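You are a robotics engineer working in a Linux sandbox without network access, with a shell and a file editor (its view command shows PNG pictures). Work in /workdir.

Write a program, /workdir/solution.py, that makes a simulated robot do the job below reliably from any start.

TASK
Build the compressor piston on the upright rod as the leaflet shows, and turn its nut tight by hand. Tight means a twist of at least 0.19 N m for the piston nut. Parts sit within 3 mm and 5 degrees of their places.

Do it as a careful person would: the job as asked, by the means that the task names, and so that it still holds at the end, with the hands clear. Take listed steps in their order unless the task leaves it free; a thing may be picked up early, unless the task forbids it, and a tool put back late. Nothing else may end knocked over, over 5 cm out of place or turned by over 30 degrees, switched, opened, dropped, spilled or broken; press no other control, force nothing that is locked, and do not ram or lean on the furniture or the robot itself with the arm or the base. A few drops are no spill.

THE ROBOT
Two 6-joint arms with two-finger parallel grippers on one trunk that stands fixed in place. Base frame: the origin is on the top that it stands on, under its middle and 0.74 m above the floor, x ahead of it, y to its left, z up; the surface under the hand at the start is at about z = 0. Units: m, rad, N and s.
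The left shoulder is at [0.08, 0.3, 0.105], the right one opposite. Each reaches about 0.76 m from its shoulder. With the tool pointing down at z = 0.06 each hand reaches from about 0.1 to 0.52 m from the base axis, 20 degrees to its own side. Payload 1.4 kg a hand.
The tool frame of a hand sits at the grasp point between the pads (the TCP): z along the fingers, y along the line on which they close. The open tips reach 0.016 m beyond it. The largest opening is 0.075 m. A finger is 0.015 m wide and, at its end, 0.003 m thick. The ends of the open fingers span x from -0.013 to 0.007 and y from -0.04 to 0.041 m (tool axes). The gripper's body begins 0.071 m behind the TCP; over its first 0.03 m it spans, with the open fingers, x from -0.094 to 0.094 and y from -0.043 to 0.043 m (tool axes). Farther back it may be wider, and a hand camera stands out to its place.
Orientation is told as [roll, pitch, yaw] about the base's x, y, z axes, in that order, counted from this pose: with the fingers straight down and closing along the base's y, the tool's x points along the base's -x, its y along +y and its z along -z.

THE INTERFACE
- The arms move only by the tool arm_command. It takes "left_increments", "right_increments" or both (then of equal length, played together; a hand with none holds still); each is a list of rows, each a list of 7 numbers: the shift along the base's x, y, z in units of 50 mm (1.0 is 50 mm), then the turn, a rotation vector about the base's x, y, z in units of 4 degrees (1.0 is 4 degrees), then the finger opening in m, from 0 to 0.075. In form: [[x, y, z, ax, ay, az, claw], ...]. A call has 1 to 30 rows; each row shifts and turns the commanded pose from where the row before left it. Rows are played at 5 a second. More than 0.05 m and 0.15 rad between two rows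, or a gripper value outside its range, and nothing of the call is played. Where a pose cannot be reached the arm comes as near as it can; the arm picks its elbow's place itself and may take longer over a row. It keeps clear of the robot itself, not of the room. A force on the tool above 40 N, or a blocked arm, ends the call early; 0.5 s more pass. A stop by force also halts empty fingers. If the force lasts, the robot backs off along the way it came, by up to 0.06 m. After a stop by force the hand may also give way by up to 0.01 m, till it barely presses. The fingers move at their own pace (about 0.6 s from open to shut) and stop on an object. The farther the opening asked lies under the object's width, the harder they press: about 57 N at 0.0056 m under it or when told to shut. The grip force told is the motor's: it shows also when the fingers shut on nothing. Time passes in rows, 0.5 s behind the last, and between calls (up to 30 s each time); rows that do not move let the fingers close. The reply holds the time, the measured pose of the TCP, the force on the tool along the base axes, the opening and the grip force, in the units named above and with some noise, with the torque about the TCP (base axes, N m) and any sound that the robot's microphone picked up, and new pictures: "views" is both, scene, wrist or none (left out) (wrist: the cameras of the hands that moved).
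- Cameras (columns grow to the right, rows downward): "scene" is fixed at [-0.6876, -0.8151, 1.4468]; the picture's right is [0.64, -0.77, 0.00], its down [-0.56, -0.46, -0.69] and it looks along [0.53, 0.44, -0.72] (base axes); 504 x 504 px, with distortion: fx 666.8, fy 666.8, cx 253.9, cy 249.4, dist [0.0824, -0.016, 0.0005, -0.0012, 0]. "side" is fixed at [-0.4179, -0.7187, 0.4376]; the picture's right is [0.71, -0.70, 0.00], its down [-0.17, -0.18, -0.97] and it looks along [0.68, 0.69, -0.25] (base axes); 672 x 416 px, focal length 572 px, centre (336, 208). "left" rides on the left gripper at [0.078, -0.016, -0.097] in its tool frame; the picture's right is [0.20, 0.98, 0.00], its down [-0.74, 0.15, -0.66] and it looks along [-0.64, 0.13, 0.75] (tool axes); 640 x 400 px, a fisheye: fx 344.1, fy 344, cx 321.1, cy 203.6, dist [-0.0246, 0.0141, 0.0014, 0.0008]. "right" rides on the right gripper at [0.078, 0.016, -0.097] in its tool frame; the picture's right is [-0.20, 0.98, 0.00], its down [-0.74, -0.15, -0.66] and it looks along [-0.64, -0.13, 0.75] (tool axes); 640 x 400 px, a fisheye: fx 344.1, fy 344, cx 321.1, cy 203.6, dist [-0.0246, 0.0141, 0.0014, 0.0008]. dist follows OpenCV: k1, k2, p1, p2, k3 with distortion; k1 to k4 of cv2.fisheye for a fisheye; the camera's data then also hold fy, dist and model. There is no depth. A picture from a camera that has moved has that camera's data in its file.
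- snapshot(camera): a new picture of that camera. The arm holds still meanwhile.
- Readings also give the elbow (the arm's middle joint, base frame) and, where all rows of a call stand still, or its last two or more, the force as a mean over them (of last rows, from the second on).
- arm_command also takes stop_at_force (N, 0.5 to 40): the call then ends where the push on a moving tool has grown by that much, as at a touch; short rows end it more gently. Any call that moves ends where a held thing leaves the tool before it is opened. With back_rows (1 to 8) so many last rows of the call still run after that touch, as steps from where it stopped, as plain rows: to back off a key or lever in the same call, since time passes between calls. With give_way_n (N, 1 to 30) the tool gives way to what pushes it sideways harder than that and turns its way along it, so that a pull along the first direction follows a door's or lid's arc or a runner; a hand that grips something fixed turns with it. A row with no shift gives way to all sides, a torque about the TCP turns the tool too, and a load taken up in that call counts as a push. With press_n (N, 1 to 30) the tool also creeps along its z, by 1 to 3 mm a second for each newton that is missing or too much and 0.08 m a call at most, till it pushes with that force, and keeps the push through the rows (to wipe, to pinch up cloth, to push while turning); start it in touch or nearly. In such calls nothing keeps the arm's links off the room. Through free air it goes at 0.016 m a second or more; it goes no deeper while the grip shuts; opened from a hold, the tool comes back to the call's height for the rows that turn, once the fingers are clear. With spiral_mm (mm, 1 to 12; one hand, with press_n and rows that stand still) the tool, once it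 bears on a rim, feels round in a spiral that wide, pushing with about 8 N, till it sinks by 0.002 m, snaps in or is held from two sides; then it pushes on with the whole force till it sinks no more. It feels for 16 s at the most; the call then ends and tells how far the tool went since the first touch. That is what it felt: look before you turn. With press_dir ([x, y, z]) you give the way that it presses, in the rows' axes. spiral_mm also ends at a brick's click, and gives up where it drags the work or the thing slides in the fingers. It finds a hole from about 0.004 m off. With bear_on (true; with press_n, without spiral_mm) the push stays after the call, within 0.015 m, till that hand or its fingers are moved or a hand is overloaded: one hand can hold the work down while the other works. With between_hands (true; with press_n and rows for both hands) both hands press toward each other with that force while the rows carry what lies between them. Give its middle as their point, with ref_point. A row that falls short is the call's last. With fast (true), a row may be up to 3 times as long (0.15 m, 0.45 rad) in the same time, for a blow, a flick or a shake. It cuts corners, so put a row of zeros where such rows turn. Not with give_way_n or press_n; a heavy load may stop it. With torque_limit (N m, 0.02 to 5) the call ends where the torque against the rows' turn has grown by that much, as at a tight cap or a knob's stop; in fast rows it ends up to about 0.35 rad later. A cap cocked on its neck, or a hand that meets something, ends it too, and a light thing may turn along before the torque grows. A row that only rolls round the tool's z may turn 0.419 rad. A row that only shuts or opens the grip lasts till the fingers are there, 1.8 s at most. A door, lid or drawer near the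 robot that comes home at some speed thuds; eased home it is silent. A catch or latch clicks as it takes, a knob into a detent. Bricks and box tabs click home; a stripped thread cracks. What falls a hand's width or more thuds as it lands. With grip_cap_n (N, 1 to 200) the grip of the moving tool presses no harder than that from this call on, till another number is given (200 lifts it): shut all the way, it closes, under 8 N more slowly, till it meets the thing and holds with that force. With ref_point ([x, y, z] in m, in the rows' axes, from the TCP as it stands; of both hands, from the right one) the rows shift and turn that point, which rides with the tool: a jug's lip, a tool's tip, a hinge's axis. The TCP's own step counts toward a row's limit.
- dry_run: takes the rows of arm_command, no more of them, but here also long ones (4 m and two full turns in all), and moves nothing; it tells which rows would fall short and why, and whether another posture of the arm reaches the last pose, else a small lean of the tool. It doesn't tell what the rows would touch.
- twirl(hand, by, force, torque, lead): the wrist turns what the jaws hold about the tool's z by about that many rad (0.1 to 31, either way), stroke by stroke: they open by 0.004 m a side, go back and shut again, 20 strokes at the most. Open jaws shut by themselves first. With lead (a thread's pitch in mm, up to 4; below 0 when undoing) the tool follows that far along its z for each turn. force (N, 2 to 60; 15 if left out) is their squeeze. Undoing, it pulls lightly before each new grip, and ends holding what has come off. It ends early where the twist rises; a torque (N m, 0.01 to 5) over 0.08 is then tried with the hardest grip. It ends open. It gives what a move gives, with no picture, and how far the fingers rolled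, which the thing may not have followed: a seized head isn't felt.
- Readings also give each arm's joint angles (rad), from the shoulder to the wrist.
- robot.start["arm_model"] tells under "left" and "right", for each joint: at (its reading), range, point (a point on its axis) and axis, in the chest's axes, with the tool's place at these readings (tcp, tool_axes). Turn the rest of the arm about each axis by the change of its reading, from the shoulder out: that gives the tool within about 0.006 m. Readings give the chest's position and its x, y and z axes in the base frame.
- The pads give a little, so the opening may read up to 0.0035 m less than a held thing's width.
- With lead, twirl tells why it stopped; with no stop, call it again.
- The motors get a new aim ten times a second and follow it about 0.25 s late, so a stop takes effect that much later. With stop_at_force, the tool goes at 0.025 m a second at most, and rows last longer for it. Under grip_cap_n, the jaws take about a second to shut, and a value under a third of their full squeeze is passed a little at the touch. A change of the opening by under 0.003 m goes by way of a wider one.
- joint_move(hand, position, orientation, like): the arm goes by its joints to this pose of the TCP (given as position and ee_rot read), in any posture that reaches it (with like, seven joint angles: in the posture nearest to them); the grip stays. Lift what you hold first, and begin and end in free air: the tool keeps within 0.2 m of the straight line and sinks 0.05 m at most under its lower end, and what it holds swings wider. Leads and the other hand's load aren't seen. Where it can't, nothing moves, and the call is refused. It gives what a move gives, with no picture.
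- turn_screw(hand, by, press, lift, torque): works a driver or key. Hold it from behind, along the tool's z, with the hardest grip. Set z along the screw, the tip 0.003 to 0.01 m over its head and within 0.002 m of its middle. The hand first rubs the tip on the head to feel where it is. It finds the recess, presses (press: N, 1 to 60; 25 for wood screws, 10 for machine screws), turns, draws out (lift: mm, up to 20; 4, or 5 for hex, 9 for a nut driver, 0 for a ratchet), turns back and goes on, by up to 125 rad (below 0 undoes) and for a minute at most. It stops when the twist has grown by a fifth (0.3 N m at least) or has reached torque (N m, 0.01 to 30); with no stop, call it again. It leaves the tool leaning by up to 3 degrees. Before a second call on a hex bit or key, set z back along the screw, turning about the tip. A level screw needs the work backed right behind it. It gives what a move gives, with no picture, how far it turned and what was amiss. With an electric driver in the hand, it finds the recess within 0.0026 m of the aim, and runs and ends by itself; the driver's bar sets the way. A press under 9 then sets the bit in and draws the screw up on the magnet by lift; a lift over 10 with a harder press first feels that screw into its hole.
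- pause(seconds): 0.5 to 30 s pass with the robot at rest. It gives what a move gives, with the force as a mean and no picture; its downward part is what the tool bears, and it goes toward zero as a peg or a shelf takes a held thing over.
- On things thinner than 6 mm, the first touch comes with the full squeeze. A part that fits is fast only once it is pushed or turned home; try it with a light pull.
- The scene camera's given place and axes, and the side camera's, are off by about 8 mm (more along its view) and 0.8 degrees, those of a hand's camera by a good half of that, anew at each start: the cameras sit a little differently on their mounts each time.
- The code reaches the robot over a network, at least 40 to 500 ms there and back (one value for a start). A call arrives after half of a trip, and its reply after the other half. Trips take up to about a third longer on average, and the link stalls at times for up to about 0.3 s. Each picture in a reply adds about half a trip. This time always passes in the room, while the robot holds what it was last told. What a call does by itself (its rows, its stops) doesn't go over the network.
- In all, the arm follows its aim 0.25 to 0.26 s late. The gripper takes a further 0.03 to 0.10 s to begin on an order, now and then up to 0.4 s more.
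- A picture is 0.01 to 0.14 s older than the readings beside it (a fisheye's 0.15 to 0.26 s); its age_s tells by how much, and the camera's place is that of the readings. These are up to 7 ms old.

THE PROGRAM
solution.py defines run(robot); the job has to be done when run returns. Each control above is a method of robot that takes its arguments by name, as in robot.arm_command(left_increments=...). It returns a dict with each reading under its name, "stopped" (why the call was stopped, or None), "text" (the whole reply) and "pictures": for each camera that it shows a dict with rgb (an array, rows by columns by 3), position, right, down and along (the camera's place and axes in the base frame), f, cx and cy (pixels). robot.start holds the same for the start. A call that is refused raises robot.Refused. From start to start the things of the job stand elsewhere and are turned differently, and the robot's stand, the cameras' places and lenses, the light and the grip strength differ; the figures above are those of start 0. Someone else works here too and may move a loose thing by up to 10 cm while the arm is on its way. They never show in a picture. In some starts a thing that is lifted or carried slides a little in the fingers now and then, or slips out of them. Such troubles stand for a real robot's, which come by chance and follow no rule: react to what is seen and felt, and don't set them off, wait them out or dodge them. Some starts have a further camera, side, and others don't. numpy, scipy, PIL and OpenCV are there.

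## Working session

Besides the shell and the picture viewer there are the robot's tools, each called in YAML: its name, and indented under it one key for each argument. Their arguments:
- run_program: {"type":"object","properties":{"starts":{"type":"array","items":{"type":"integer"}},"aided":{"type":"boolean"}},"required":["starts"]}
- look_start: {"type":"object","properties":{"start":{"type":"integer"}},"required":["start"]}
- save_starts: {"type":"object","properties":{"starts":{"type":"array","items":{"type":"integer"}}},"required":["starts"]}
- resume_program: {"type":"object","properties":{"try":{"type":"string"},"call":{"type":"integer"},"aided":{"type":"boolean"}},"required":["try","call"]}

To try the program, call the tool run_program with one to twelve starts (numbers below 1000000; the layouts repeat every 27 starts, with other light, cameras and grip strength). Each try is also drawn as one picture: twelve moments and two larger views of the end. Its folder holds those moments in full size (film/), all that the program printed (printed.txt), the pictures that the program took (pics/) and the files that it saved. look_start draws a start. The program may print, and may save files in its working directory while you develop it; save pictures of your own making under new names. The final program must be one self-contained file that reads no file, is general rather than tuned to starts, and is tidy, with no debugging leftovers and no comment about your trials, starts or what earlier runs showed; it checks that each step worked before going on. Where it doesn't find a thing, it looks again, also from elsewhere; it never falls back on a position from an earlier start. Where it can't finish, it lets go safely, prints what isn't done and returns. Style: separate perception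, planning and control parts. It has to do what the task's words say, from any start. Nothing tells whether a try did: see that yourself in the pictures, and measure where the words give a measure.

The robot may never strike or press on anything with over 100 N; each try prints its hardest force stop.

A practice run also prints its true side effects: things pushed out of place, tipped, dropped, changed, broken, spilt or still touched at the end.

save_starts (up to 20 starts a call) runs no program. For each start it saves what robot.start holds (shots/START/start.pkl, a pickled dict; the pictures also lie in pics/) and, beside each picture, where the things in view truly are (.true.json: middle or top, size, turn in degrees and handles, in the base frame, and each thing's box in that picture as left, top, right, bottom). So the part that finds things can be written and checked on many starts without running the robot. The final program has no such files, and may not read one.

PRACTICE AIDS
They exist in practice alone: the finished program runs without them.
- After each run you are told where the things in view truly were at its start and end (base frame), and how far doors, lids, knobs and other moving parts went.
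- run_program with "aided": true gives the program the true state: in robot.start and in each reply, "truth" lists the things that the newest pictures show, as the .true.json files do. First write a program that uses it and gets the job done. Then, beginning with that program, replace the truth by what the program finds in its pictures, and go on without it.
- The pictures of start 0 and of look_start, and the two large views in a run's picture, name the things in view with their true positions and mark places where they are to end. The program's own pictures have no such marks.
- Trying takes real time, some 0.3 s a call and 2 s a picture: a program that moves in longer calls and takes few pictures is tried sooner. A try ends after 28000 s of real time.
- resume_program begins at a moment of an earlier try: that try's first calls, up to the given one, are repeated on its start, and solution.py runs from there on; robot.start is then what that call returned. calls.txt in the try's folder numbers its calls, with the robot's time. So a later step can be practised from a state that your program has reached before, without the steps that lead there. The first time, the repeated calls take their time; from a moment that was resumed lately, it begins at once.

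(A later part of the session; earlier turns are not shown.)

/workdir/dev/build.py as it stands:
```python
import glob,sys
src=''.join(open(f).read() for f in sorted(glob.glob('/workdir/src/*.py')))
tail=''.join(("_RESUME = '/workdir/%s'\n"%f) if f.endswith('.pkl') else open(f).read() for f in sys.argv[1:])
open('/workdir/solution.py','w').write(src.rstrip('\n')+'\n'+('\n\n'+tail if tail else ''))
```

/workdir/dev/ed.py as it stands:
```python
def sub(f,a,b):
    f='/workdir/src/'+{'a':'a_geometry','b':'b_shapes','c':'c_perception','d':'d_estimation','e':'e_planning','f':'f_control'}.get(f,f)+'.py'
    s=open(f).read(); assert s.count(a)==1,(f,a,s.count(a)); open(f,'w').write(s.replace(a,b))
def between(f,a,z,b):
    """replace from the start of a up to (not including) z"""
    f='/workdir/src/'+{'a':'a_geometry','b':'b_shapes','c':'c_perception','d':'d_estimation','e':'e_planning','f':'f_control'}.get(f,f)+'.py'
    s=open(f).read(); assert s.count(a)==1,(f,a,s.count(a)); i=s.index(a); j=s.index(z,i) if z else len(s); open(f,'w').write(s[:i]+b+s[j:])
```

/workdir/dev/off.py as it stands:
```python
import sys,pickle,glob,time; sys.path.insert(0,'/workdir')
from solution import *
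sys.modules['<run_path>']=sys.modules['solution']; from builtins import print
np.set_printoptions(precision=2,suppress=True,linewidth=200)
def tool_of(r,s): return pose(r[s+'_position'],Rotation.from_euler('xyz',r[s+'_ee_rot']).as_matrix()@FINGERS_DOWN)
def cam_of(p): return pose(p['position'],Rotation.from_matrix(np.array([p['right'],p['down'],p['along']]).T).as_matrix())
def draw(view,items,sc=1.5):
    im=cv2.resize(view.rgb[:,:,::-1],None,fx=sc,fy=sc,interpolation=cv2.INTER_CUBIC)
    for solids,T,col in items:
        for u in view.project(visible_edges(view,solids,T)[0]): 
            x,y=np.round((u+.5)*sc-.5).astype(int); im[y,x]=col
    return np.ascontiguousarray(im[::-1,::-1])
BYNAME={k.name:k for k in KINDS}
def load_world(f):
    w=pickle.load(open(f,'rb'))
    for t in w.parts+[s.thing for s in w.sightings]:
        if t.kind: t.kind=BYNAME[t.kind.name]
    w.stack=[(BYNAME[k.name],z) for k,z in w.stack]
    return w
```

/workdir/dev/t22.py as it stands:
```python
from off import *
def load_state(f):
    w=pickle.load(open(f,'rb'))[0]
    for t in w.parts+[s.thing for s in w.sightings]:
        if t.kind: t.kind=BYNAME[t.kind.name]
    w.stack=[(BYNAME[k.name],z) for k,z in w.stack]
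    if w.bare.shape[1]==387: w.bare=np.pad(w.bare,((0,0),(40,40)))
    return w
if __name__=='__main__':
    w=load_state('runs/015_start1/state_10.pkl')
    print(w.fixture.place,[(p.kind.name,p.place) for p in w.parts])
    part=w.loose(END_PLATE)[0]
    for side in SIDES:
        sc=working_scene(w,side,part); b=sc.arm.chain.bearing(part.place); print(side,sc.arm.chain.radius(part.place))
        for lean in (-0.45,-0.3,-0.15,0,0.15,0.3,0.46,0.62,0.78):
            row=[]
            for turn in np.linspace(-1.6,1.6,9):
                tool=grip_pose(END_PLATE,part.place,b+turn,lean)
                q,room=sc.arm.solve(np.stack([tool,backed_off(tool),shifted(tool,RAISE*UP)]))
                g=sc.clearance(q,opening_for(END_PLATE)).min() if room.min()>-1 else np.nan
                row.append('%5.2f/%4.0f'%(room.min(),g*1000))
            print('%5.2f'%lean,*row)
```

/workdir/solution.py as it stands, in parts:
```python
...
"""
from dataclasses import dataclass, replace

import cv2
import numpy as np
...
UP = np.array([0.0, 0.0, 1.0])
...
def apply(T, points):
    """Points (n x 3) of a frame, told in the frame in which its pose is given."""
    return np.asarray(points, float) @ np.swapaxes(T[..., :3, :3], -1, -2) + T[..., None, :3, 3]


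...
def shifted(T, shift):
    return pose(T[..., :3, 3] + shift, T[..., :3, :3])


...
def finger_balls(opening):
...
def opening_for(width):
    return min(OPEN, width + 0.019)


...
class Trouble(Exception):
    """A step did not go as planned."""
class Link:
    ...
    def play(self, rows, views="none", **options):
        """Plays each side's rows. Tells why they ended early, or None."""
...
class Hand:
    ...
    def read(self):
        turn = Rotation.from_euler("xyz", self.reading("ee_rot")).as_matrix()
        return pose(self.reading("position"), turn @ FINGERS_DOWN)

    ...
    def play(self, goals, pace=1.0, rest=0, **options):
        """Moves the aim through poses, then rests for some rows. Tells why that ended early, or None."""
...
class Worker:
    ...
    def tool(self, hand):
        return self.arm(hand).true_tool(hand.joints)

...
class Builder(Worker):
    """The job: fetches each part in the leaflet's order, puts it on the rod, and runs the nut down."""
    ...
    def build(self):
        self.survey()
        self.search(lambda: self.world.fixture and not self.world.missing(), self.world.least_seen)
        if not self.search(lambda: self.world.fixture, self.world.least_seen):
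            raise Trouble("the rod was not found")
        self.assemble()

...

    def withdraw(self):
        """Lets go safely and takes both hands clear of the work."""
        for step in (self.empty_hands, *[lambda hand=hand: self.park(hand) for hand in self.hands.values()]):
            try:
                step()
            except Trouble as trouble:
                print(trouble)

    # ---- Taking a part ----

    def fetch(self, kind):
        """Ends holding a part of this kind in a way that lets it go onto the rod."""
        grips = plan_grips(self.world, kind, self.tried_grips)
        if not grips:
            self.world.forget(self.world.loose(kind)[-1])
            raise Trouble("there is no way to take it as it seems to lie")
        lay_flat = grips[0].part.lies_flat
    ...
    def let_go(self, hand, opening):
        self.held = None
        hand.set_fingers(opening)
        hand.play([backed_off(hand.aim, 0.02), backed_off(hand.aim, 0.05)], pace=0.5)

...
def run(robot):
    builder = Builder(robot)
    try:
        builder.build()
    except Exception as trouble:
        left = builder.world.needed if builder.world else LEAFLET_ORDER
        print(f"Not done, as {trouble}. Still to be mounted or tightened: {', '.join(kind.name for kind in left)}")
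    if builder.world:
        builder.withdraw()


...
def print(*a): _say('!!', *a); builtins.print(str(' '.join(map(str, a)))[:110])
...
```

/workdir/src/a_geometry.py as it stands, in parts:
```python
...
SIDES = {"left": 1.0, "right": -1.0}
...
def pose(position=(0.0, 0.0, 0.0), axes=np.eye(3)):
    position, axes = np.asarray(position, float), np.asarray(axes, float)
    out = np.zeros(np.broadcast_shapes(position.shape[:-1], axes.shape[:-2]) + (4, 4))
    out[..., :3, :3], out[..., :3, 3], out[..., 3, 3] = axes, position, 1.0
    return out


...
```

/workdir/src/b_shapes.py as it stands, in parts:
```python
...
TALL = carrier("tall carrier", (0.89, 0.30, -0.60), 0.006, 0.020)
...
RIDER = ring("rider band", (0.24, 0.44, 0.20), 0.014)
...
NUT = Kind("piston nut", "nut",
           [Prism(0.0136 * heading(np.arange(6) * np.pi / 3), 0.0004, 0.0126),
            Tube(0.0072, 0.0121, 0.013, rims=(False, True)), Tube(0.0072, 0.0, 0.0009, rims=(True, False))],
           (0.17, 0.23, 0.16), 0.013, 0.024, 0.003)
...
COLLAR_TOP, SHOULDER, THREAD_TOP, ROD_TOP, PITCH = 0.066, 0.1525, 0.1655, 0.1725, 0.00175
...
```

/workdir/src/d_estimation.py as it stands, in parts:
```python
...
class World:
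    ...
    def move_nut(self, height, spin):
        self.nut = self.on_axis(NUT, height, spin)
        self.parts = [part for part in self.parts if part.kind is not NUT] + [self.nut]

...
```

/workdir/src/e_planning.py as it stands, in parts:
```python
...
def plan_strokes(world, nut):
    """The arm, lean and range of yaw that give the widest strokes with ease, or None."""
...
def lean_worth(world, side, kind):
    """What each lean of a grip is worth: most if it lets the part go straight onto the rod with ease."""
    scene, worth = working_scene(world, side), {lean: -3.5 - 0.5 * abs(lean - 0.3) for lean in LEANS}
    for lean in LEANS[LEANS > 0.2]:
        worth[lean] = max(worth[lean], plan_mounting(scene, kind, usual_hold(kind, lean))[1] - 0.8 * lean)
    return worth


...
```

```bash
cd /workdir; f=runs/026_start135016/dev.txt; n=$(grep -n "does not sit" $f | head -1 | cut -d: -f1); sed -n "$((n-26)),$((n+22))p" $f | cut -c1-165; echo ======; f=runs/026_start324013/dev.txt; n=$(grep -n "did not go home" $f | head -1 | cut -d: -f1); sed -n "$((n-36)),$((n+22))p" $f | cut -c1-165
```

```text
   view found 1  shift [-0.4 -1.3  0. ]
  #296 t709 r F[0 0 1] Tz0.00 w42.7 lag[ 1 -1  2 -3 -6  4]  
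  #297 t711 r F[0 0 2] Tz0.02 w23.4 lag[ 1 -1  1 -1 -6  2]  
  #298 t712 r F[ 0  0 -2] Tz0.06 w23.4 lag[-3  0 -5 -1 11  3]  
  #299 t713 r F[ 0  1 -1] Tz-0.01 w23.4 lag[-3 -1 -5 -1 11  3] pic 
   aloft r sup 0.99 seen 0.65 moved [-1.4 -0.   0.6] [2.3 0.9]
   view found 0  shift [0.2 0.6 0. ]
CARRY_OVER 
  #300 t719 r F[ 0 -1 -2] Tz0.04 w23.4 lag[ 2 -2 -1 -3 -3  6] part[  2.   -1.5 193.6] tilt[-0.2  0.1]  
  #301 t724 l F[ 1 -2  1] Tz-0.01 w75.1 lag[ 0 -1 -1  4 -1 -1]  
LINE_UP 
  #302 t725 r F[1 1 0] Tz-0.01 w23.4 lag[  2  -1  -3 -11   5   4] part[ -0.3   0.3 180.8] tilt[0.5 0.5]  
   aloft r sup 0.86 seen 0.65 moved [ 0.2  0.3 -0.2] [ 0.1 -1.3]
   aloft l sup 0.90 seen 0.27 moved [ 1.4 -0.4 -0.5] [-1.8 -2.5]
   #303 TRI [  1.    0.8 179.5] [ 0.  -2.2] moved [ 1.3  0.5 -1.3] chi [4.5 2.2 5.2 9.4] TRUE [336.  -50.  179.5] tilt 2
  #304 t730 r F[-1 -1 -1] Tz0.02 w23.4 lag[ 0 -1 -1  0 -1  8] part[ -1.3  -0.2 180.8] tilt[-0.4 -0.6]  
  #305 t731 r F[1 1 1] Tz0.01 w23.4 lag[ 0 -1  0  1  3  5] part[ -0.9   0.4 177.5] tilt[ 0.1 -0.3]  
  #306 t732 r F[0 0 0] Tz0.00 w23.4 lag[ 0 -1  1  0  1  2] part[ -0.2  -0.1 176.7] tilt[-0.1 -0.1]  
SLIDE_DOWN 
  #307 t734 r F[2 1 2] Tz-0.01 w23.4 lag[ 0 -1 -2 -4  7  3] part[ -0.1  -0.2 165.9] tilt[0.3 0.1]  
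LET_GO 
  #308 t735 r F[0 0 0] Tz0.02 w75.0 lag[ 1 -1 -3 -8  3  0]  
  #309 t737 r F[ 0  0 -1] Tz0.07 w75.0 lag[ 3  1 -4 -7  4  2]  
   aloft r sup 0.80 seen 1.00 moved [ 1.   1.2 -1.7] [ 1.5 -0.8]
   aloft l sup 0.89 seen 1.00 moved [-2.4  0.5  0.6] [ 4.8 -6.9]
   #310 TRI [ -0.7   1.4 164.6] [ 4.8 -5.4] moved [-0.7  1.4 -0.9] chi [ 2.4  3.6 22.  21.4] TRUE [335.  -50.  165.5] tilt 0
!! piston nut: it does not sit in its place
EMPTY_HANDS 
SEARCH 
LOOK_AT [327.7 -50.2 174.9]
  #311 t745 l F[ 1 -1 -2] Tz0.02 w75.1 lag[-1 -1  0  5  0 -2]  
  #312 t747 r F[1 0 1] Tz-0.02 w75.0 lag[ 1  1  0 -3  2 -3]  
  #313 t748 r F[0 1 1] Tz-0.05 w75.0 lag[ 1  1  0 -3  2 -3] pic 
   view found 1 fix shift [-0.3  0.6 -0.3]
   aloft r sup 0.86 seen 1.00 moved [ 0.8  0.3 -0.5] [-0.9  0.6]
STRAY piston nut [328.7 -49.2 170.7] rel [  0.8   1.3 164.2] tilt 3 TRUE [335.  -50.  165.5] tilt 0
LOOK_AT [328.7 -49.2 170.7]
  #314 t764 r F[ 0  0 -1] Tz0.01 w75.0 lag[ 0 -1 -1 -7 -1  8]  
  #315 t769 l F[ 0 -2  2] Tz-0.04 w75.1 lag[-1  1  1  0 -3  0]  
  #316 t770 l F[0 1 0] Tz-0.03 w75.1 lag[-1  1  1  1  0  1] pic 
   aloft l sup 0.92 seen 1.00 moved [-1.5 -2.2  0.9] [-1.4  2. ]
   view found 2 fix shift [0.4 0.3 0.2]
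SEARCH 
STROKES Strokes(side='right', lean=np.float64(0.7), first=np.float64(1.79752632610814), last=np.float64(-0.209602313685339))
  #317 t779 l F[1 0 0] Tz0.02 w75.1 lag[ 3  0  0  2 -3 -9]  
  #318 t785 r F[0 0 1] Tz-0.03 w43.1 lag[ 1 -2  0  2 -4 -4]  
  #319 t786 r F[0 0 0] Tz-0.04 w43.1 lag[ 0 -1  0  1 -4 -1] pic 
   aloft r sup 0.77 seen 1.00 moved [-0.8 -0.1  0.9] [-0.1 -2. ]
   view found 2 fix shift [ 0.7  1.9 -0.9]
======
  #54 t123 r F[0 0 0] Tz0.00 w50.7 lag[ 0 -1  1 -2 -4  1]  
  #55 t124 r F[ 0 -1 -1] Tz-0.02 w50.7 lag[-1 -1 -4 -6  7  1]  
  #56 t125 r F[ 0  0 -1] Tz0.03 w50.7 lag[-1 -1 -4 -6  7  1] pic 
   aloft r sup 0.87 seen 0.76 moved [-5.1 -2.   0.6] [1.4 0.5]
   view found 5 fix shift [ 0.5 -1.1 -0.7]
CARRY_OVER 
  #57 t130 r F[1 0 0] Tz0.03 w50.7 lag[ 1 -2 -3 -3  0 -7] part[  1.2  -1.8 191.6] tilt[-0.   0.2]  
  #58 t134 l F[0 2 0] Tz0.00 w74.8 lag[ 1 -1  0  2  1 -2]  
LINE_UP 
  #59 t135 r F[0 2 1] Tz0.02 w50.7 lag[ 0 -3 -3 -4  4 -4] part[ -1.2  -1.5 182.5] tilt[ 0.2 -0. ]  
  #60 t136 r F[-1  0  0] Tz-0.05 w50.7 lag[ 2 -3  2 -1  2 -1] part[  2.7   0.2 102. ] tilt[-0.1 -0.2]  
   aloft r sup 0.84 seen 0.67 moved [-2.6 -0.8 -0.3] [ 1.  -1.7]
   aloft l sup 0.94 seen 0.45 moved [ 6.7  6.6 -0.2] [-2.3  1. ]
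   #61 TRI [  3.4   1.5 101.4] [ 0.5 -1.9] moved [ 0.7  1.3 -0.6] chi [  10.3    4.6   44.2 1404.9] TRUE [341. -45. 101.] tilt 2
  #62 t140 r F[1 0 1] Tz0.03 w50.7 lag[ 0 -1  1  0  3  0] part[-1.   1.  92.2] tilt[-0.1 -0.2]  
  #63 t141 r F[0 0 0] Tz0.02 w50.7 lag[ 0 -1  2  1  1  2] part[-0.9  0.4 90.2] tilt[-0.1 -0.2]  
  #64 t142 r F[ 0 -1 -1] Tz0.00 w50.7 lag[-1 -2  1  1  2  3] part[-1.1 -0.5 88.5] tilt[-0.  -0.1]  
  #65 t143 r F[ 0 -2  0] Tz-0.03 w50.7 lag[-1 -1  0 -2  5  1] part[-1.1  0.1 87.5] tilt[0.2 0.1]  
  #66 t144 r F[-1  0  0] Tz0.03 w50.7 lag[-2 -2 -2 -3  7  2] part[-1.7 -0.2 87.8] tilt[0.2 0.1]  
SLIDE_DOWN 
  #67 t144 r F[-1  0  0] Tz0.00 w50.7 lag[-1  1  6  7 -6  3] part[ 0.3  2.5 86.9] tilt[-0.6 -0.4]  
RUB 
  #68 t147 r F[-1 -1  2] Tz-0.02 w50.7 lag[ 0  1  5 11 -9  0] part[ 0.8  0.9 86.7] tilt[-0.7 -0.7]  
  #69 t148 r F[0 0 2] Tz0.00 w50.7 lag[  0   1   7  13 -10   2] part[ 0.9  1.  86.7] tilt[-0.8 -0.8]  
RUB 
  #70 t151 r F[ 0 -1  1] Tz0.03 w50.7 lag[  0   1   7  15 -11   4] part[-0.   0.9 86.9] tilt[-0.8 -0.9]  
  #71 t152 r F[-1 -1  2] Tz0.03 w50.7 lag[  0   1   6  15 -11   4] part[ 0.6  0.3 86.8] tilt[-0.8 -0.9]  
RUB 
  #72 t155 r F[ 0 -1  1] Tz0.01 w50.7 lag[  1   2   7  15 -13   2] part[ 0.6  1.  87. ] tilt[-0.9 -0.9]  
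  #73 t156 r F[ 1 -1  2] Tz-0.01 w50.7 lag[  1   1   6  16 -14   0] part[ 1.3  0.4 86.9] tilt[-1.  -0.9]  
RUB 
  #74 t159 r F[-1 -1  0] Tz0.02 w50.7 lag[ -1  -1   6  11 -10   3] part[-1.9 -1.6 86.1] tilt[-0.8 -0.6]  
  #75 t160 r F[-1 -1  1] Tz-0.01 w50.7 lag[ -1  -1   7  11 -10   3] part[-1.9 -1.7 86.1] tilt[-0.8 -0.6]  
   aloft r sup 0.89 seen 0.69 moved [-0.6  0.5  0.5] [-1.   0.8]
   aloft l sup 0.73 seen 0.39 moved [ 1.1  1.6 -1.5] [3.7 2. ]
   #76 TRI [-0.9  0.5 86.6] [-1.6  0.2] moved [1.1 2.1 0.4] chi [  1.6   7.1  19.6 159.8] TRUE [336. -48.  86.] tilt 2
!! rider band: it did not go home, so it is lifted and lined up anew
  #77 t163 r F[-1 -1  0] Tz-0.03 w50.7 lag[-3 -3 -2 -2 -6  3] part[-2.5 -2.4 97.1] tilt[0.2 0.7]  
LINE_UP 
  #78 t164 r F[0 0 0] Tz-0.01 w50.7 lag[ -3  -3  -2 -11   2   6] part[ 0.1 -0.1 97.1] tilt[0.5 0.5]  
   aloft r sup 0.92 seen 0.69 moved [-0.9 -2.1 -0.2] [0.5 1.9]
   aloft l sup 0.97 seen 0.43 moved [ 4.5  3.1 -0.3] [-2.1 -1.4]
   #79 TRI [ 1.8  0.9 96.5] [0.5 2.2] moved [ 1.8  1.  -0.6] chi [ 9.   4.5 48.5 33.5] TRUE [336. -47.  97.] tilt 1
  #80 t168 r F[0 1 1] Tz0.01 w50.7 lag[ -1  -2  -3 -15   7   3] part[ 1.5  0.9 91.2] tilt[0.3 0.2]  
  #81 t169 r F[0 0 0] Tz0.01 w50.7 lag[ -1  -1  -2 -11   2   2] part[ 1.4  1.1 90.8] tilt[-0.2 -0.2]  
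  #82 t170 r F[0 0 1] Tz-0.01 w50.7 lag[-2 -1 -2 -9  1  3] part[-0.4  0.5 88.9] tilt[-0.1 -0.2]  
SLIDE_DOWN 
  #83 t170 r F[-1 -1  3] Tz0.01 w50.7 lag[-1 -2  2 -5 -5  0] part[ 0.8  0.2 84.8] tilt[-0.5 -0.4]  
  #84 t171 r F[-3 -3  7] Tz-0.04 w50.7 lag[ 0 -2  5 -3 -7 -2] part[ 1.3 -0.2 84.3] tilt[-0.6 -0.5]  
RUB 
  #85 t174 r F[0 0 0] Tz0.01 w50.7 lag[-1 -2  1 -3 -4  0] part[-0.8  0.1 80.1] tilt[-0.5 -0.5]  
  #86 t175 r F[-1 -1  2] Tz-0.02 w50.7 lag[-1 -2  4 -3 -7 -2] part[-0.2  0.3 72.1] tilt[-0.6 -0.5]  
LET_GO 
  #87 t176 r F[ 0  0 -1] Tz-0.01 w74.6 lag[-1 -1  2 -6 -3 -2]  
  #88 t178 r F[-1  0 -1] Tz0.01 w74.6 lag[ 0 -2 -3 -9  4 -6]  
   aloft r sup 0.99 seen 0.87 moved [-0.3 -0.5  0.7] [-0.2 -0.3]
   aloft l sup 0.98 seen 0.87 moved [ 0.7  1.3 -0.3] [-0.3  0.8]
   #89 TRI [ 0.1  0.5 72.2] [-0.5 -0.2] moved [0.2 0.5 0.2] chi [1.8 3.8 6.3 4.2] TRUE [335. -49.  72.] tilt 0
INSTALL short carrier after call 89
```

```bash
cd /workdir; f=runs/025_start37/dev.txt; n=$(grep -n "did not go home" $f | head -1 | cut -d: -f1); sed -n "$((n-34)),$((n+18))p" $f | cut -c1-165; echo =====; f=runs/026_start162017/dev.txt; n=$(grep -n "^!!.*out of reach" $f | head -1 | cut -d: -f1); sed -n "$((n-8)),$((n+8))p" $f | cut -c1-260
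```

```text
  #25 t78 l F[0 0 0] Tz-0.03 w38.8 lag[-6  4 -1 11  9  0] part[ -0.3   1.4 183.8] tilt[-0.  -0.1]  
   aloft l sup 0.78 seen 0.86 moved [-0.3  1.1 -0.2] [-0.4 -1.1]
   aloft r sup 0.73 seen 0.78 moved [-0.9 -0.5  0.4] [0.6 3.6]
   #26 TRI [ -0.5   1.4 184.1] [-0.9 -0.5] moved [-0.2 -0.   0.2] chi [12.   3.9  5.5 42.5] TRUE [336.   1. 184.] tilt 3
  #27 t81 l F[-1  0 -2] Tz-0.01 w38.8 lag[-5  3 -2 18  6 -5] part[  1.3  -0.6 177.6] tilt[-0.2 -0.4]  
  #28 t82 l F[0 0 0] Tz-0.02 w38.8 lag[-4  3 -1 19  7 -3] part[  1.3  -0.8 177.4] tilt[-0.  -0.2]  
  #29 t83 l F[0 0 0] Tz0.01 w38.8 lag[-3  3 -3 24 10 -5] part[  1.   -0.3 173.3] tilt[ 0.2 -0.4]  
  #30 t84 l F[ 1 -1  0] Tz0.06 w38.8 lag[-3  2 -5 22 14  0] part[  1.2  -0.6 173.8] tilt[ 0.3 -0.1]  
  #31 t84 l F[ 0 -1 -2] Tz0.01 w38.8 lag[-2  2 -7 23 16  2] part[  1.3  -0.5 173.9] tilt[ 0.3 -0.1]  
SLIDE_DOWN 
  #32 t85 l F[ 1 -1  1] Tz0.03 w38.8 lag[-2  1  1  6  2  3] part[  2.1  -1.8 173.5] tilt[-0.5  0.9]  
RUB 
  #33 t88 l F[0 0 1] Tz0.00 w38.8 lag[ 0  0  1 -3 -5  3] part[  2.7  -1.9 173.4] tilt[-0.9  1.4]  
  #34 t89 l F[ 0 -1  1] Tz0.02 w38.8 lag[ 0  0  1 -3 -4  0] part[  2.6  -1.9 173.5] tilt[-0.8  1.4]  
RUB 
  #35 t92 l F[-1 -1 -2] Tz0.03 w38.8 lag[-2  1 -4 13  9  1] part[ -1.4   0.3 168.1] tilt[-0.1  0.4]  
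  #36 t93 l F[ 0  0 -1] Tz0.00 w38.8 lag[-2  1 -3 17 12  3] part[ -1.5   1.1 163.2] tilt[0.1 0.2]  
  #37 t93 l F[-1 -1  0] Tz-0.01 w38.8 lag[-2  2 -4 19 14  3] part[ -1.9   1.6 157.9] tilt[0.1 0.1]  
  #38 t94 l F[ 0  0 -1] Tz-0.01 w38.8 lag[-2  1 -4 17 13  3] part[ -2.    1.2 152.4] tilt[0.1 0.2]  
  #39 t95 l F[1 0 0] Tz0.03 w38.8 lag[-2  1 -3 15 12  1] part[ -2.2   0.9 147.6] tilt[0.  0.4]  
  #40 t96 l F[ 0 -1  2] Tz0.00 w38.8 lag[-2  1  2  5  2  2] part[ -1.6   0.7 138.4] tilt[-0.5  0.9]  
  #41 t97 l F[-3  2  6] Tz0.05 w38.8 lag[-2  1 10 -6 -7  2] part[ -1.4   0.3 137.6] tilt[-1.1  1.5]  
RUB 
  #42 t100 l F[-2  1  4] Tz0.00 w38.8 lag[ -2   2  10 -10  -7   2] part[ -0.6   0.7 136.7] tilt[-1.1  1.8]  
  #43 t101 l F[-2  2  3] Tz0.04 w38.8 lag[ -3   1  11 -10  -7   0] part[ -1.2   0.2 136.6] tilt[-1.1  1.8]  
RUB 
  #44 t104 l F[ 1 -1 -1] Tz0.01 w38.8 lag[-2  2 -4 16 16  3] part[ -0.4   1.3 121.1] tilt[0.3 0.3]  
  #45 t105 l F[ 1 -2  0] Tz0.05 w38.8 lag[-2  1 -1  5  8  3] part[ -0.4   0.7 108.3] tilt[-0.2  0.9]  
  #46 t106 l F[-1  0  3] Tz-0.01 w38.8 lag[-3  1  6  0  3  2] part[ -0.9   0.1 102.7] tilt[-0.5  1.2]  
  #47 t106 l F[-2  2  4] Tz0.01 w38.8 lag[-3  2  8 -4  0  4] part[-0.4  0.6 99.3] tilt[-0.7  1.4]  
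  #48 t107 l F[-3  2  3] Tz0.02 w38.8 lag[-3  2 10 -6 -1  2] part[-0.8  0.4 97.9] tilt[-0.7  1.5]  
   aloft l sup 0.90 seen 0.78 moved [0.3 0.3 0.9] [-0.4  0.1]
   aloft r sup 0.84 seen 0.68 moved [ 2.9  0.8 -0.2] [-1.3 -1.1]
   #49 TRI [ 0.4 -0.1 98.4] [-1.2  1.8] moved [ 1.1 -0.9  0.5] chi [17.5  4.   4.9  6.6] TRUE [335.   0.  99.] tilt 3
!! tall carrier: it did not go home, so it is lifted and lined up anew
  #50 t111 l F[-2  0 -2] Tz0.03 w38.8 lag[-1  2 -6 11 13 -2] part[  1.8   0.7 176.4] tilt[ 0.9 -0.9]  
LINE_UP 
  #51 t111 l F[1 0 0] Tz-0.04 w38.8 lag[ 0  2 -9 23 20  1] part[  1.1   0.4 180.2] tilt[ 0.4 -0.7]  
   aloft l sup 0.91 seen 0.86 moved [-1.4  1.5  0.5] [ 0.3 -1. ]
   aloft r sup 0.80 seen 0.82 moved [ 2.1 -1.9 -0.9] [-0.1  2.6]
   #52 TRI [  2.6   1.2 180.2] [ 0.2 -1.2] moved [ 1.6  0.7 -0. ] chi [ 3.3  4.5 10.8 17.2] TRUE [337.   1. 179.] tilt 1
  #53 t114 l F[0 0 0] Tz0.05 w38.8 lag[ 1  3 -4 17 11  2] part[  0.5   0.7 183.3] tilt[-0.5  0.2]  
  #54 t115 l F[ 1 -1  0] Tz-0.03 w38.8 lag[ 0  3 -5 19 11  0] part[ -0.8   0.6 175.8] tilt[-0.2 -0. ]  
  #55 t116 l F[ 0  0 -2] Tz0.03 w38.8 lag[ 0  4 -5 22 10  2] part[ -0.4   0.9 175.6] tilt[-0.2 -0.2]  
  #56 t116 l F[0 1 0] Tz-0.01 w38.8 lag[-1  3 -5 20  6  1] part[ -0.7   0.1 175.6] tilt[-0.3  0. ]  
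  #57 t117 l F[ 0  0 -1] Tz0.01 w38.8 lag[-2  4 -4 19 11  0] part[ -1.2   0.4 175.8] tilt[0.2 0.1]  
SLIDE_DOWN 
  #58 t118 l F[0 0 0] Tz-0.01 w38.8 lag[-2  3 -3 16  9 -1] part[ -1.4  -0.8 169.2] tilt[0.  0.3]  
  #59 t119 l F[1 0 1] Tz-0.01 w38.8 lag[-2  2 -4 19 12 -1] part[ -1.7  -0.9 162. ] tilt[0.2 0.1]  
  #60 t120 l F[ 1  0 -1] Tz-0.02 w38.8 lag[-2  3 -4 19 12  2] part[ -1.1   0.1 154.6] tilt[0.2 0.1]  
  #61 t120 l F[-1  1  2] Tz-0.04 w38.8 lag[-1  3  1 10  3  1] part[ -0.3  -0.9 152. ] tilt[-0.3  0.6]  
  #62 t121 l F[-1  2  4] Tz-0.01 w38.8 lag[-1  3  3  8  1  2] part[ -0.3  -0.9 151.8] tilt[-0.4  0.7]  
RUB 
=====
SEARCH 
PICK sealing ring left at [ 122.8 -173.4    0. ] tilt 0 w 52 lean 0.54 yaw -1.44 score -0.4
  #152 t318 r F[ 0  1 -2] Tz0.00 w75.1 lag[-1  3  1  2  6  5]  
  #153 t320 l F[-1  3 -1] Tz-0.01 w71.5 lag[ 0  3  1  6 -4 12]  
  #154 t321 l F[0 0 0] Tz-0.03 w71.5 lag[ 0  3  1  6 -4 12] pic 
   view found 3 fix shift [ 0.1  0.1 -0.5]
  #155 t325 l F[-2  3  0] Tz0.00 w71.5 lag[-1  2  4  2 -5  8]  
  #156 t326 l F[0 0 0] Tz0.00 w71.5 lag[0 0 0 0 0 0]  left hand out of reach, approached as far as the arm can: row 1 (row 1: the arm would meet the robot's body; short by 0.005 m and 0.0 rad)
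!! sealing ring: the left arm's move ended early: left hand out of reach, approached as far as the arm can: row 1 (row 1: the arm would meet the robot's body; short by 0.005 m and 0.0 rad)
EMPTY_HANDS 
SEARCH 
SEARCH 
PICK sealing ring left at [ 122.8 -173.5    0. ] tilt 0 w 52 lean 0.54 yaw -2.04 score -0.5
  #157 t330 l F[-1  2 -1] Tz0.03 w71.5 lag[ 1  1 -2  5 -4 -4]  
  #158 t330 l F[ 0  1 -1] Tz0.01 w71.5 lag[ 0  1 -2  5 -4 -5] pic 
   view found 1  shift [-2.6 -0.   0. ]
  #159 t334 l F[-1  2 -1] Tz-0.04 w71.5 lag[ 1  5 -3 12  2 -8]  
```

```bash
cd /workdir; grep -lE "no free spot" runs/02*/dev.txt | wc -l; cat > dev/tidy2.py <<'E'
from ed import *
between('f','    def withdraw(self):','    # ---- Taking a part ----','''    def put_straight_down(self):
        """The last resort for a part that is still held: lowers it where it is, till it meets something, and lets go."""
        if self.held:
            hand, opening = self.held.hand, opening_for(self.held.width)
            points = np.vstack([apply(self.hold, self.held.kind.rims), finger_balls(opening)[:, :3]])
            height = apply(self.tool(hand), points)[:, 2].min()
            hand.play([shifted(hand.aim, -height * UP)], pace=0.1, stop_at_force=8.0)
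            self.let_go(hand, opening)

    def withdraw(self):
        """Lets go safely and takes both hands clear of the work."""
        parkings = [partial(self.park, hand) for hand in self.hands.values()]
        for step in (self.empty_hands, self.put_straight_down, *parkings):
            try:
                step()
            except Trouble as trouble:
                print(f"While withdrawing: {trouble}")

''')
sub('a','''from dataclasses import dataclass, replace
''','''from dataclasses import dataclass, replace
from functools import partial
''')
sub('f','''        builder.build()
    except Exception as trouble:''','''        builder.build()
        print("The piston is built, and its nut is tight.")
    except Exception as trouble:''')
E
PYTHONPATH=dev:$PYTHONPATH python dev/tidy2.py; python dev/build.py; awk 'length>120 {print FNR":"length": "$0}' solution.py
cat > dev/after_giveup.py <<'E'
def plan_set_down(*a): return None
def _no(b): raise Trouble('forced')
def _AFTER(b): Builder.put_on = _no; Builder.TRIES = 2
E
grep -n "INSTALL" runs/026_start54005/dev.txt | head -4
```

```text
0
2191:121:         """The last resort for a part that is still held: lowers it where it is, till it meets something, and lets go."""
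4:INSTALL tall carrier after call 8
50:INSTALL rider band after call 38
87:INSTALL short carrier after call 60
136:INSTALL sealing ring after call 93
```

```bash
cd /workdir; PYTHONPATH=dev:$PYTHONPATH python - <<'E'
from ed import *
sub('f','''"""The last resort for a part that is still held: lowers it where it is, till it meets something, and lets go."""''','''"""The last resort for a part that is still held: lowers it till it meets something, and lets go."""''')
E
python dev/build.py runs/026_start54005/state_1.pkl dev/after_giveup.py dev/log_tail.py; python -c "import ast;ast.parse(open('solution.py').read())"
```

```text
(no output)
```

resume_program:
  try: "026_start54005"
  call: 38
  aided: true

```text
start 54005: the program ran to its end; ended at 126 s after 15 calls; force stops 0; side effects: none; picture: runs/027_start54005/film.png
truly, at the start (base frame, m): tall carrier middle [0.254, -0.103, 0.01], turned -39.0 degrees; rider band middle [0.137, -0.105, 0.007], turned -26.0 degrees; short carrier middle [0.437, 0.111, 0.007], turned -125.0 degrees; sealing ring middle [0.22, 0.092, 0.004], turned 165.0 degrees; short carrier middle [0.489, -0.133, 0.007], turned -164.0 degrees; sealing ring middle [0.244, -0.329, 0.004], turned -135.0 degrees; short carrier middle [0.377, -0.146, 0.007], turned 43.0 degrees; breaker ring middle [0.096, 0.007, 0.004], turned -31.0 degrees; tall carrier middle [0.408, -0.347, 0.01], turned 72.0 degrees; rider band middle [0.483, -0.01, 0.007], turned 175.0 degrees; end plate middle [0.304, 0.202, 0.005], turned -106.0 degrees; piston nut middle [0.453, -0.254, 0.007], turned -118.0 degrees; leaflet middle [0.671, 0.011, 0.133], turned -93.0 degrees
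truly, at the end (base frame, m): tall carrier middle [0.335, 0.0, 0.076], turned -22.0 degrees; rider band middle [0.137, -0.105, 0.007], turned -26.0 degrees; short carrier middle [0.437, 0.111, 0.007], turned -125.0 degrees; sealing ring middle [0.22, 0.092, 0.004], turned 165.0 degrees; short carrier middle [0.489, -0.133, 0.007], turned -164.0 degrees; sealing ring middle [0.244, -0.329, 0.004], turned -135.0 degrees; short carrier middle [0.377, -0.146, 0.007], turned 43.0 degrees; breaker ring middle [0.096, 0.007, 0.004], turned -31.0 degrees; tall carrier middle [0.408, -0.347, 0.01], turned 72.0 degrees; rider band middle [0.483, -0.011, 0.007], turned 175.0 degrees; end plate middle [0.304, 0.202, 0.005], turned -106.0 degrees; piston nut middle [0.453, -0.254, 0.007], turned -118.0 degrees
rider band: forced
rider band: there is no free spot for it
Not done, as the rider band could not be mounted. Still to be mounted or tightened: rider band, short carrier,
While withdrawing: there is no free spot for it
built 1 sim 126 real 28 cpu 7 calls 16
```

```bash
cd /workdir; export OMP_NUM_THREADS=1; python dev/build.py; cat > dev/t43.py <<'E'
from off import *
from t22 import load_state
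from multiprocessing import Pool
def job(xy):
    w=load_state('runs/026_start54005/state_0.pkl'); w.parts=[]; w.fixture.pose[:2,3]=xy
    first=max(max(lean_worth(w,s,TALL).values()) for s in SIDES)
    w.stack=[(TALL,COLLAR_TOP)]; ring=max(max(lean_worth(w,s,RIDER).values()) for s in SIDES)
    w=load_state('runs/026_start54005/state_11.pkl'); w.parts=[]; w.fixture.pose[:2,3]=xy
    nut=max(max(lean_worth(w,s,NUT).values()) for s in SIDES); w.move_nut(THREAD_TOP,0.0); s=plan_strokes(w,w.nut)
    return '%s first %.1f ring %.1f nut %.1f strokes %s'%(xy,first,ring,nut,s and (s.side,round(s.lean,2),round(np.degrees(s.first-s.last))))
with Pool(4) as p:
    for l in p.map(job,[(x,y) for x in (0.235,0.285,0.335,0.385,0.435) for y in (-0.3,-0.2,-0.1,0.0,0.15,0.25)]): print(l)
E
PYTHONPATH=dev:$PYTHONPATH python dev/t43.py
```

```text
(0.235, -0.3) first -1.8 ring -1.8 nut -0.4 strokes ('right', np.float64(0.62), 70)
(0.235, -0.2) first -1.1 ring -1.1 nut -0.4 strokes ('right', np.float64(0.46), 115)
(0.235, -0.1) first -1.1 ring -1.1 nut -0.3 strokes ('left', np.float64(0.78), 115)
(0.235, 0.0) first -1.1 ring -1.1 nut -0.3 strokes ('right', np.float64(0.62), 115)
(0.235, 0.15) first -1.1 ring -1.1 nut -0.3 strokes ('left', np.float64(0.46), 130)
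(0.235, 0.25) first -1.1 ring -1.1 nut -0.4 strokes ('left', np.float64(0.54), 70)
(0.285, -0.3) first -1.3 ring -1.3 nut -0.4 strokes ('right', np.float64(0.46), 115)
(0.285, -0.2) first -1.1 ring -1.1 nut -0.3 strokes ('right', np.float64(0.46), 130)
(0.285, -0.1) first -1.1 ring -1.1 nut -0.3 strokes ('right', np.float64(0.7), 115)
(0.285, 0.0) first -1.1 ring -1.1 nut -0.4 strokes ('left', np.float64(0.84), 130)
(0.285, 0.15) first -1.1 ring -1.1 nut -0.3 strokes ('left', np.float64(0.46), 130)
(0.285, 0.25) first -1.3 ring -1.3 nut -0.3 strokes ('left', np.float64(0.46), 130)
(0.335, -0.3) first -1.1 ring -1.1 nut -0.3 strokes ('right', np.float64(0.62), 115)
(0.335, -0.2) first -1.1 ring -1.1 nut -0.3 strokes ('right', np.float64(0.7), 115)
(0.335, -0.1) first -1.1 ring -1.1 nut -0.3 strokes ('right', np.float64(0.7), 115)
(0.335, 0.0) first -1.1 ring -1.1 nut -0.4 strokes ('left', np.float64(0.84), 130)
(0.335, 0.15) first -1.1 ring -1.1 nut -0.3 strokes ('left', np.float64(0.7), 115)
(0.335, 0.25) first -1.1 ring -1.1 nut -0.3 strokes ('left', np.float64(0.54), 130)
(0.385, -0.3) first -1.1 ring -1.1 nut -0.3 strokes ('right', np.float64(0.62), 115)
(0.385, -0.2) first -1.1 ring -1.1 nut -0.3 strokes ('right', np.float64(0.7), 115)
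(0.385, -0.1) first -1.1 ring -1.1 nut -0.4 strokes ('right', np.float64(0.84), 130)
(0.385, 0.0) first -1.1 ring -1.1 nut -0.4 strokes ('left', np.float64(0.78), 115)
(0.385, 0.15) first -1.1 ring -1.1 nut -0.3 strokes ('left', np.float64(0.84), 130)
(0.385, 0.25) first -1.1 ring -1.1 nut -0.3 strokes ('left', np.float64(0.62), 115)
(0.435, -0.3) first -1.1 ring -1.1 nut -0.4 strokes ('right', np.float64(0.7), 115)
(0.435, -0.2) first -1.1 ring -1.1 nut -0.4 strokes ('right', np.float64(0.7), 115)
(0.435, -0.1) first -1.1 ring -1.1 nut -0.4 strokes ('right', np.float64(0.78), 115)
(0.435, 0.0) first -1.1 ring -1.1 nut -0.4 strokes ('left', np.float64(0.84), 115)
(0.435, 0.15) first -1.1 ring -1.1 nut -0.4 strokes ('left', np.float64(0.84), 130)
(0.435, 0.25) first -1.1 ring -1.1 nut -0.4 strokes ('left', np.float64(0.84), 130)
```

```bash
cd /workdir; grep -nE "^\s*#|\"\"\"" solution.py | cut -c1-150 | head -170
```

```text
1:"""Builds the compressor piston on its upright rod and turns the nut tight by hand.
6:"""
15:# =============================================================================================
16:# Geometry
17:# =============================================================================================
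25:    """Rotation matrices of rotation vectors, for any leading shape."""
46:    """Points (n x 3) of a frame, told in the frame in which its pose is given."""
51:    """The pose shifted by step[:3] and turned about its own origin by step[3:]."""
61:    """The step that nudges start into T."""
71:    """Tool axes with a level closing line, the fingers leaning from straight down toward yaw."""
92:    """Axes whose z leans from the vertical by an angle toward a heading."""
97:    """One flat array for each list of values; together they run through all combinations."""
102:    """Points at height 0, with a row for each x and a column for each y."""
107:    """Kinematics of one arm. All methods take stacks of postures or poses."""
120:        """The tool's pose, and a point on each joint's axis with that axis."""
135:        """Joint angles for poses, and how far these stay inside their limits (negative: no way)."""
162:# ---- Shapes of the things, each in its own frame: z up its axis, the origin on its underside ----
168:    """The stretch (as fractions) of each line of sight that lies between two heights."""
187:    """An upright cylinder with an optional bore. Rims and mouths tell at which ends its wall and bore show an edge."""
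220:    """An upright convex prism, its corners counter-clockwise."""
256:    """A sort of part. Its colour is told against the table's, as log(red / green, green / blue, green)."""
275:        """Points on the circles that bound the part."""
287:        """The same pose; for a part with two like faces, told with the upper one as its top."""
326:    """The leaflet leans back from the robot: takes points down to the table along that slope."""
330:# The outline of each finger as the left hand's camera sees it, in the tool frame with y counted
331:# from the finger's pad. The right hand is the mirror image.
345:# =============================================================================================
346:# Perception
347:# =============================================================================================
350:    """The fisheye of a hand camera, in the camera's own frame."""
378:    """1 where the hand does not cover its own camera's picture."""
394:    """Where a picture was taken: the arm's posture and the best guess of the camera's pose."""
401:    """A hand camera's picture, with the pixels that show the room and how each differs from the bare table."""
416:        """Where each pixel's line of sight comes down to a level."""
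421:        """The pixels that a convex thing with these corners takes up."""
444:    """How unlike the table a colour is; about 1 at the bound between table and thing."""
449:# ---- Fitting a shape's edges to a picture ----
453:    """A pose found in one picture. The picture says that rows @ (a step from it) equals rest."""
467:    """Offset and strength of the best colour edge along each normal."""
482:    """Moves a pose, held near prior by spread, until its edges lie on those of the picture."""
510:    """Points on a shape's edges that the view should show, their directions, and their share of all."""
536:    """Like fit_shape, but unless the support is enough it also tries starts beside the expected pose."""
546:    """The camera's true pose in the tool frame, from the outline of the open fingers."""
565:# ---- Finding things on the table ----
575:    """The values that a map of the table holds under some points."""
582:    """An image of the view laid onto the table's grid at a height, and where that is valid."""
603:    """The mean of the image under the mask wherever that is laid, and the share of it in view."""
614:    """Forms and places on the table where the picture suggests a part."""
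628:    """How a part's expected pixels look: their tint, the foreign share of them and of their surroundings,
629:    and the foreign area around them as a share of their own."""
683:    """The parts that a view shows lying on the table, besides those at known places."""
702:    """Of things that claim the same place, keeps the first."""
716:    """A list with the find of the green fixture, or an empty one unless the view shows enough of it."""
737:    """The fit of a part in the fingers or on the rod, which may have slid or swivelled from its expected pose."""
748:    """The fit of a known part that lies flat on the table, or None."""
755:    """The fit of a known part that lies in any way, or None. An upright carrier can look like one upside down."""
763:# ---- Finding a part that has fallen and may lie in any way ----
766:    """Marks the pixels that show something unknown, and those of them that may show a part of this kind.
769:    """
779:    """For each lone patch of marks, the poses in which a part that lies there might show as that patch."""
802:    """The finds of a part on or near the table, from a set of poses to start from."""
820:    """Whether a find is rather a drawing on the leaflet, or the leaflet's border taken for a part seen edge-on."""
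827:    """The finds of a part that has stayed on the rod or the stack, from a set of poses to start from."""
837:# =============================================================================================
838:# Estimation
839:# =============================================================================================
843:    """A part or the fixture (kind None). Free lists the ways in which its pose is unknown."""
878:    """A fit of a thing, kept in the frame of the camera that saw it."""
895:        """The weighed error of the present estimate, and how it changes with a step of the thing."""
905:    """What is known of one arm's errors: its stand, its camera's mount, and true minus read joint angles.
909:    """
943:        """The true pose of the tool, with the joints' points and axes."""
951:        """The joint readings that put the tool truly at a pose, and their room within the limits."""
966:        """Sets the camera's pose at every station, and gives the linkage at each."""
975:    """How a step given in these axes moves a pose that lies an arm's length from its centre."""
982:    """Robust least squares: moves the things and the arms' errors till they agree with all sightings."""
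1021:    """An arm can't tell by itself how far it is turned on its base: turns each arm's finds till the two sets agree."""
1037:    """All that is known: the arms, the fixture with its stack, the loose parts and the free table."""
1050:        """The height at which the next part comes to rest: a ring goes on the last carrier's flange."""
1059:        """The height at which the next part first has to find its way."""
1069:        """Whether a pose is that of the next part in its place; the nut may be anywhere on its thread."""
1077:        """Poses in which the next part may have come to rest after a fall onto the rod."""
1133:        """The loose parts but for the latest finds of a kind that has too many: those may be something else."""
1137:        """For each cell of the table, how far it is from the wide unseen area where the leaflet stands."""
1147:        """Ranks a spot by how far it is from where a part went missing."""
1151:        """Ranks a spot by how much of the table around it has been seen."""
1156:        """Whether a view would have shown a part at or near this spot."""
1166:        """The known shapes that may stand between a camera and a thing."""
1175:        """Whether a part is still thought to be there, but other things cover too much of it in a view."""
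1205:        """Fits each known thing where the view should show it. Gives the things that were found."""
1219:        """Finds the fixture and the parts in the first views, calibrating the arms on the way."""
1247:        """Adds the parts that a view shows besides the found ones. A clear find ousts what was thought to lie there."""
1265:        """The pixels of each known part and of the fixture's steel, each with its colour."""
1277:        """The finds of a further part of a kind that lies in any way, best first."""
1292:        """Adds and gives a missing part that a view shows lying in any way, unless it was twice refuted there."""
1306:        """Refines an arm's errors by the known things in a located view. Gives the things that were found."""
1313:        """Learns all from a located view: known things, new or moved parts, and parts that are gone."""
1330:        """The pose of a part on or over the rod, from views taken at one moment; None if none shows it."""
1348:# =============================================================================================
1349:# Planning
1350:# =============================================================================================
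1352:# ---- Keeping clear: the arm is modelled as balls (rows of x, y, z, radius), the things as columns ----
1354:# Slices of a finger: z in the tool frame, x of its far edge, and its thickness.
1374:    """The gripper's body, its wrist and its camera."""
1382:    """The upper arm and the forearm, from the points on the joints' axes."""
1390:    """A part that is held at a pose in the tool frame."""
1406:    """The least gap between balls and a column, given their level distance from its wall."""
1413:    """The least gap between balls and the solid fingers, for things thin enough to pass between the fingers' balls."""
1427:    """The obstacles for one arm: all that is known on the table, and the other arm in its given posture."""
1456:        """For each camera place, whether a known thing stands between it and a spot."""
1461:        """The arm's least gaps in each posture, to the things and to the robot. No opening leaves the fingers out."""
1481:        """Postures for rows of poses, and a score for each row: 0 at best, minus infinity where it can't be done."""
1491:# ---- Poses ----
1497:# Poses of a hand as polar_pose takes them; the detours give only radius, height and lean.
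1507:    """A tool pose told from an arm's own base, with angles counted away from the robot's middle."""
1518:    """The tool poses at which the fingertips straddle an upright part."""
1527:    """The tool poses, in a part's own frame, at which the pads meet its widest rim from any side."""
1533:    """The tool poses, in a part's own frame, at which the pads meet its two faces from any side."""
1539:    """The tool drawn up and back, squarely to the line on which its fingers close."""
1549:    """The tool poses that put a held part upright at a place, with the fingers pointing toward yaw."""
1563:    """The least turn in the tool frame that takes a held part's axis to where up can be for a hand at the table."""
1576:    """The frame in the tool that meets the table when a held part is set down, as nearly upright as may be."""
1584:# ---- Choices ----
1588:    """A way to take a part: the tool's pose in the part's frame, and the width that the jaws meet there."""
1614:    """The best yaw at which to lower a held part onto the rod, and its score."""
1626:    """How the nut is turned: the hand, which leans, swings clockwise round the rod from the first yaw to the last."""
1636:        """The earliest yaw at which the jaws meet two flats of the nut."""
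1641:    """The arm, lean and range of yaw that give the widest strokes with ease, or None."""
1659:    """What each lean of a grip is worth: most if it lets the part go straight onto the rod with ease."""
1667:    """The grips from above for a part that lies flat, each worth as much as its lean."""
1677:    """The grips for a part that lies in any way. Those that make it easy to set it upright are worth most."""
1694:    """Those of a part's grips that the arm can do, with their ease and the camera's view added to their scores."""
1709:    """The ways to take a part of a kind, best first. Those that let it go straight onto the rod rank higher."""
1723:    """How a held carrier can pass to the other hand: the giver's posture and the taker's pose in the part's frame."""
1745:    """A free spot for a held part from where it is easy to take again, and the hand's yaw there; or None."""
1760:    """Arms and postures with a good view of a spot, best first. Places far from the earlier cameras rank higher."""
1777:    """Postures from which an arm's camera sees the rod from the side while the other arm works there, best first."""
1795:# ---- Paths ----
1802:    """Postures that lead from start to goal along straight lines in joint space, a margin clear of things; or None."""
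1843:# =============================================================================================
1844:# Control
1845:# =============================================================================================
1848:    """A step did not go as planned."""
1852:    """The connection to the robot, and its latest reply."""
1859:        """Plays each side's rows. Tells why they ended early, or None."""
1876:    """One arm as the motors see it: its readings, the pose it was last told (its aim), and plain moves."""
1915:        """Moves the aim through poses, then rests for some rows. Tells why that ended early, or None."""
1959:    """A part in the fingers: the width at which they hold it, and its pose in the frame of that hand's camera."""
1967:    """Moves that draw on what is known: looking, travelling, and steering the hands to true poses."""
1992:    # ---- Looking ----
1995:        """Sweeps both cameras over the table, finds the things and calibrates the arms."""
2012:        """Takes a picture and learns from it, also how the held part sits. Gives the view and the things found."""
2022:        """The pose of a part at the rod, seen by the working hand's camera and by the other's, or None."""
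2037:        """Looks at a spot from a new place, with either hand. Gives the view, or None, and the things found."""
2051:        """Looks at spot after spot, and now and then at a likely one again, till something is found or all are seen.
2054:        """
2073:    # ---- Moving ----
2076:        """Notes that a hand has shut on a part at this pose. From now on, the part may come to lie anywhere."""
2085:        """Goes to a posture along a clear route, with the held part or else with the fingers at an opening."""
2112:        """Shifts the aim by what lies between the tool and a true pose, sideways by a share. Gives the error left."""
2124:        """Moves the aim by the steps between true poses, so that a push that is on stays on."""
2134:    """The job: fetches each part in the leaflet's order, puts it on the rod, and runs the nut down."""
2154:        """Mounts the next part, with new tries after a trouble."""
2191:        """The last resort for a part that is still held: lowers it till it meets something, and lets go."""
2200:        """Lets go safely and takes both hands clear of the work."""
2208:    # ---- Taking a part ----
2211:        """Ends holding a part of this kind in a way that lets it go onto the rod."""
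2256:        """Turns a carrier over by passing it to the other hand, which takes it by its hub."""
2279:        """Steers a hand by its own camera onto the part that the other one holds out, and shuts it."""
2292:        """Puts the held part on a free spot of the table."""
```

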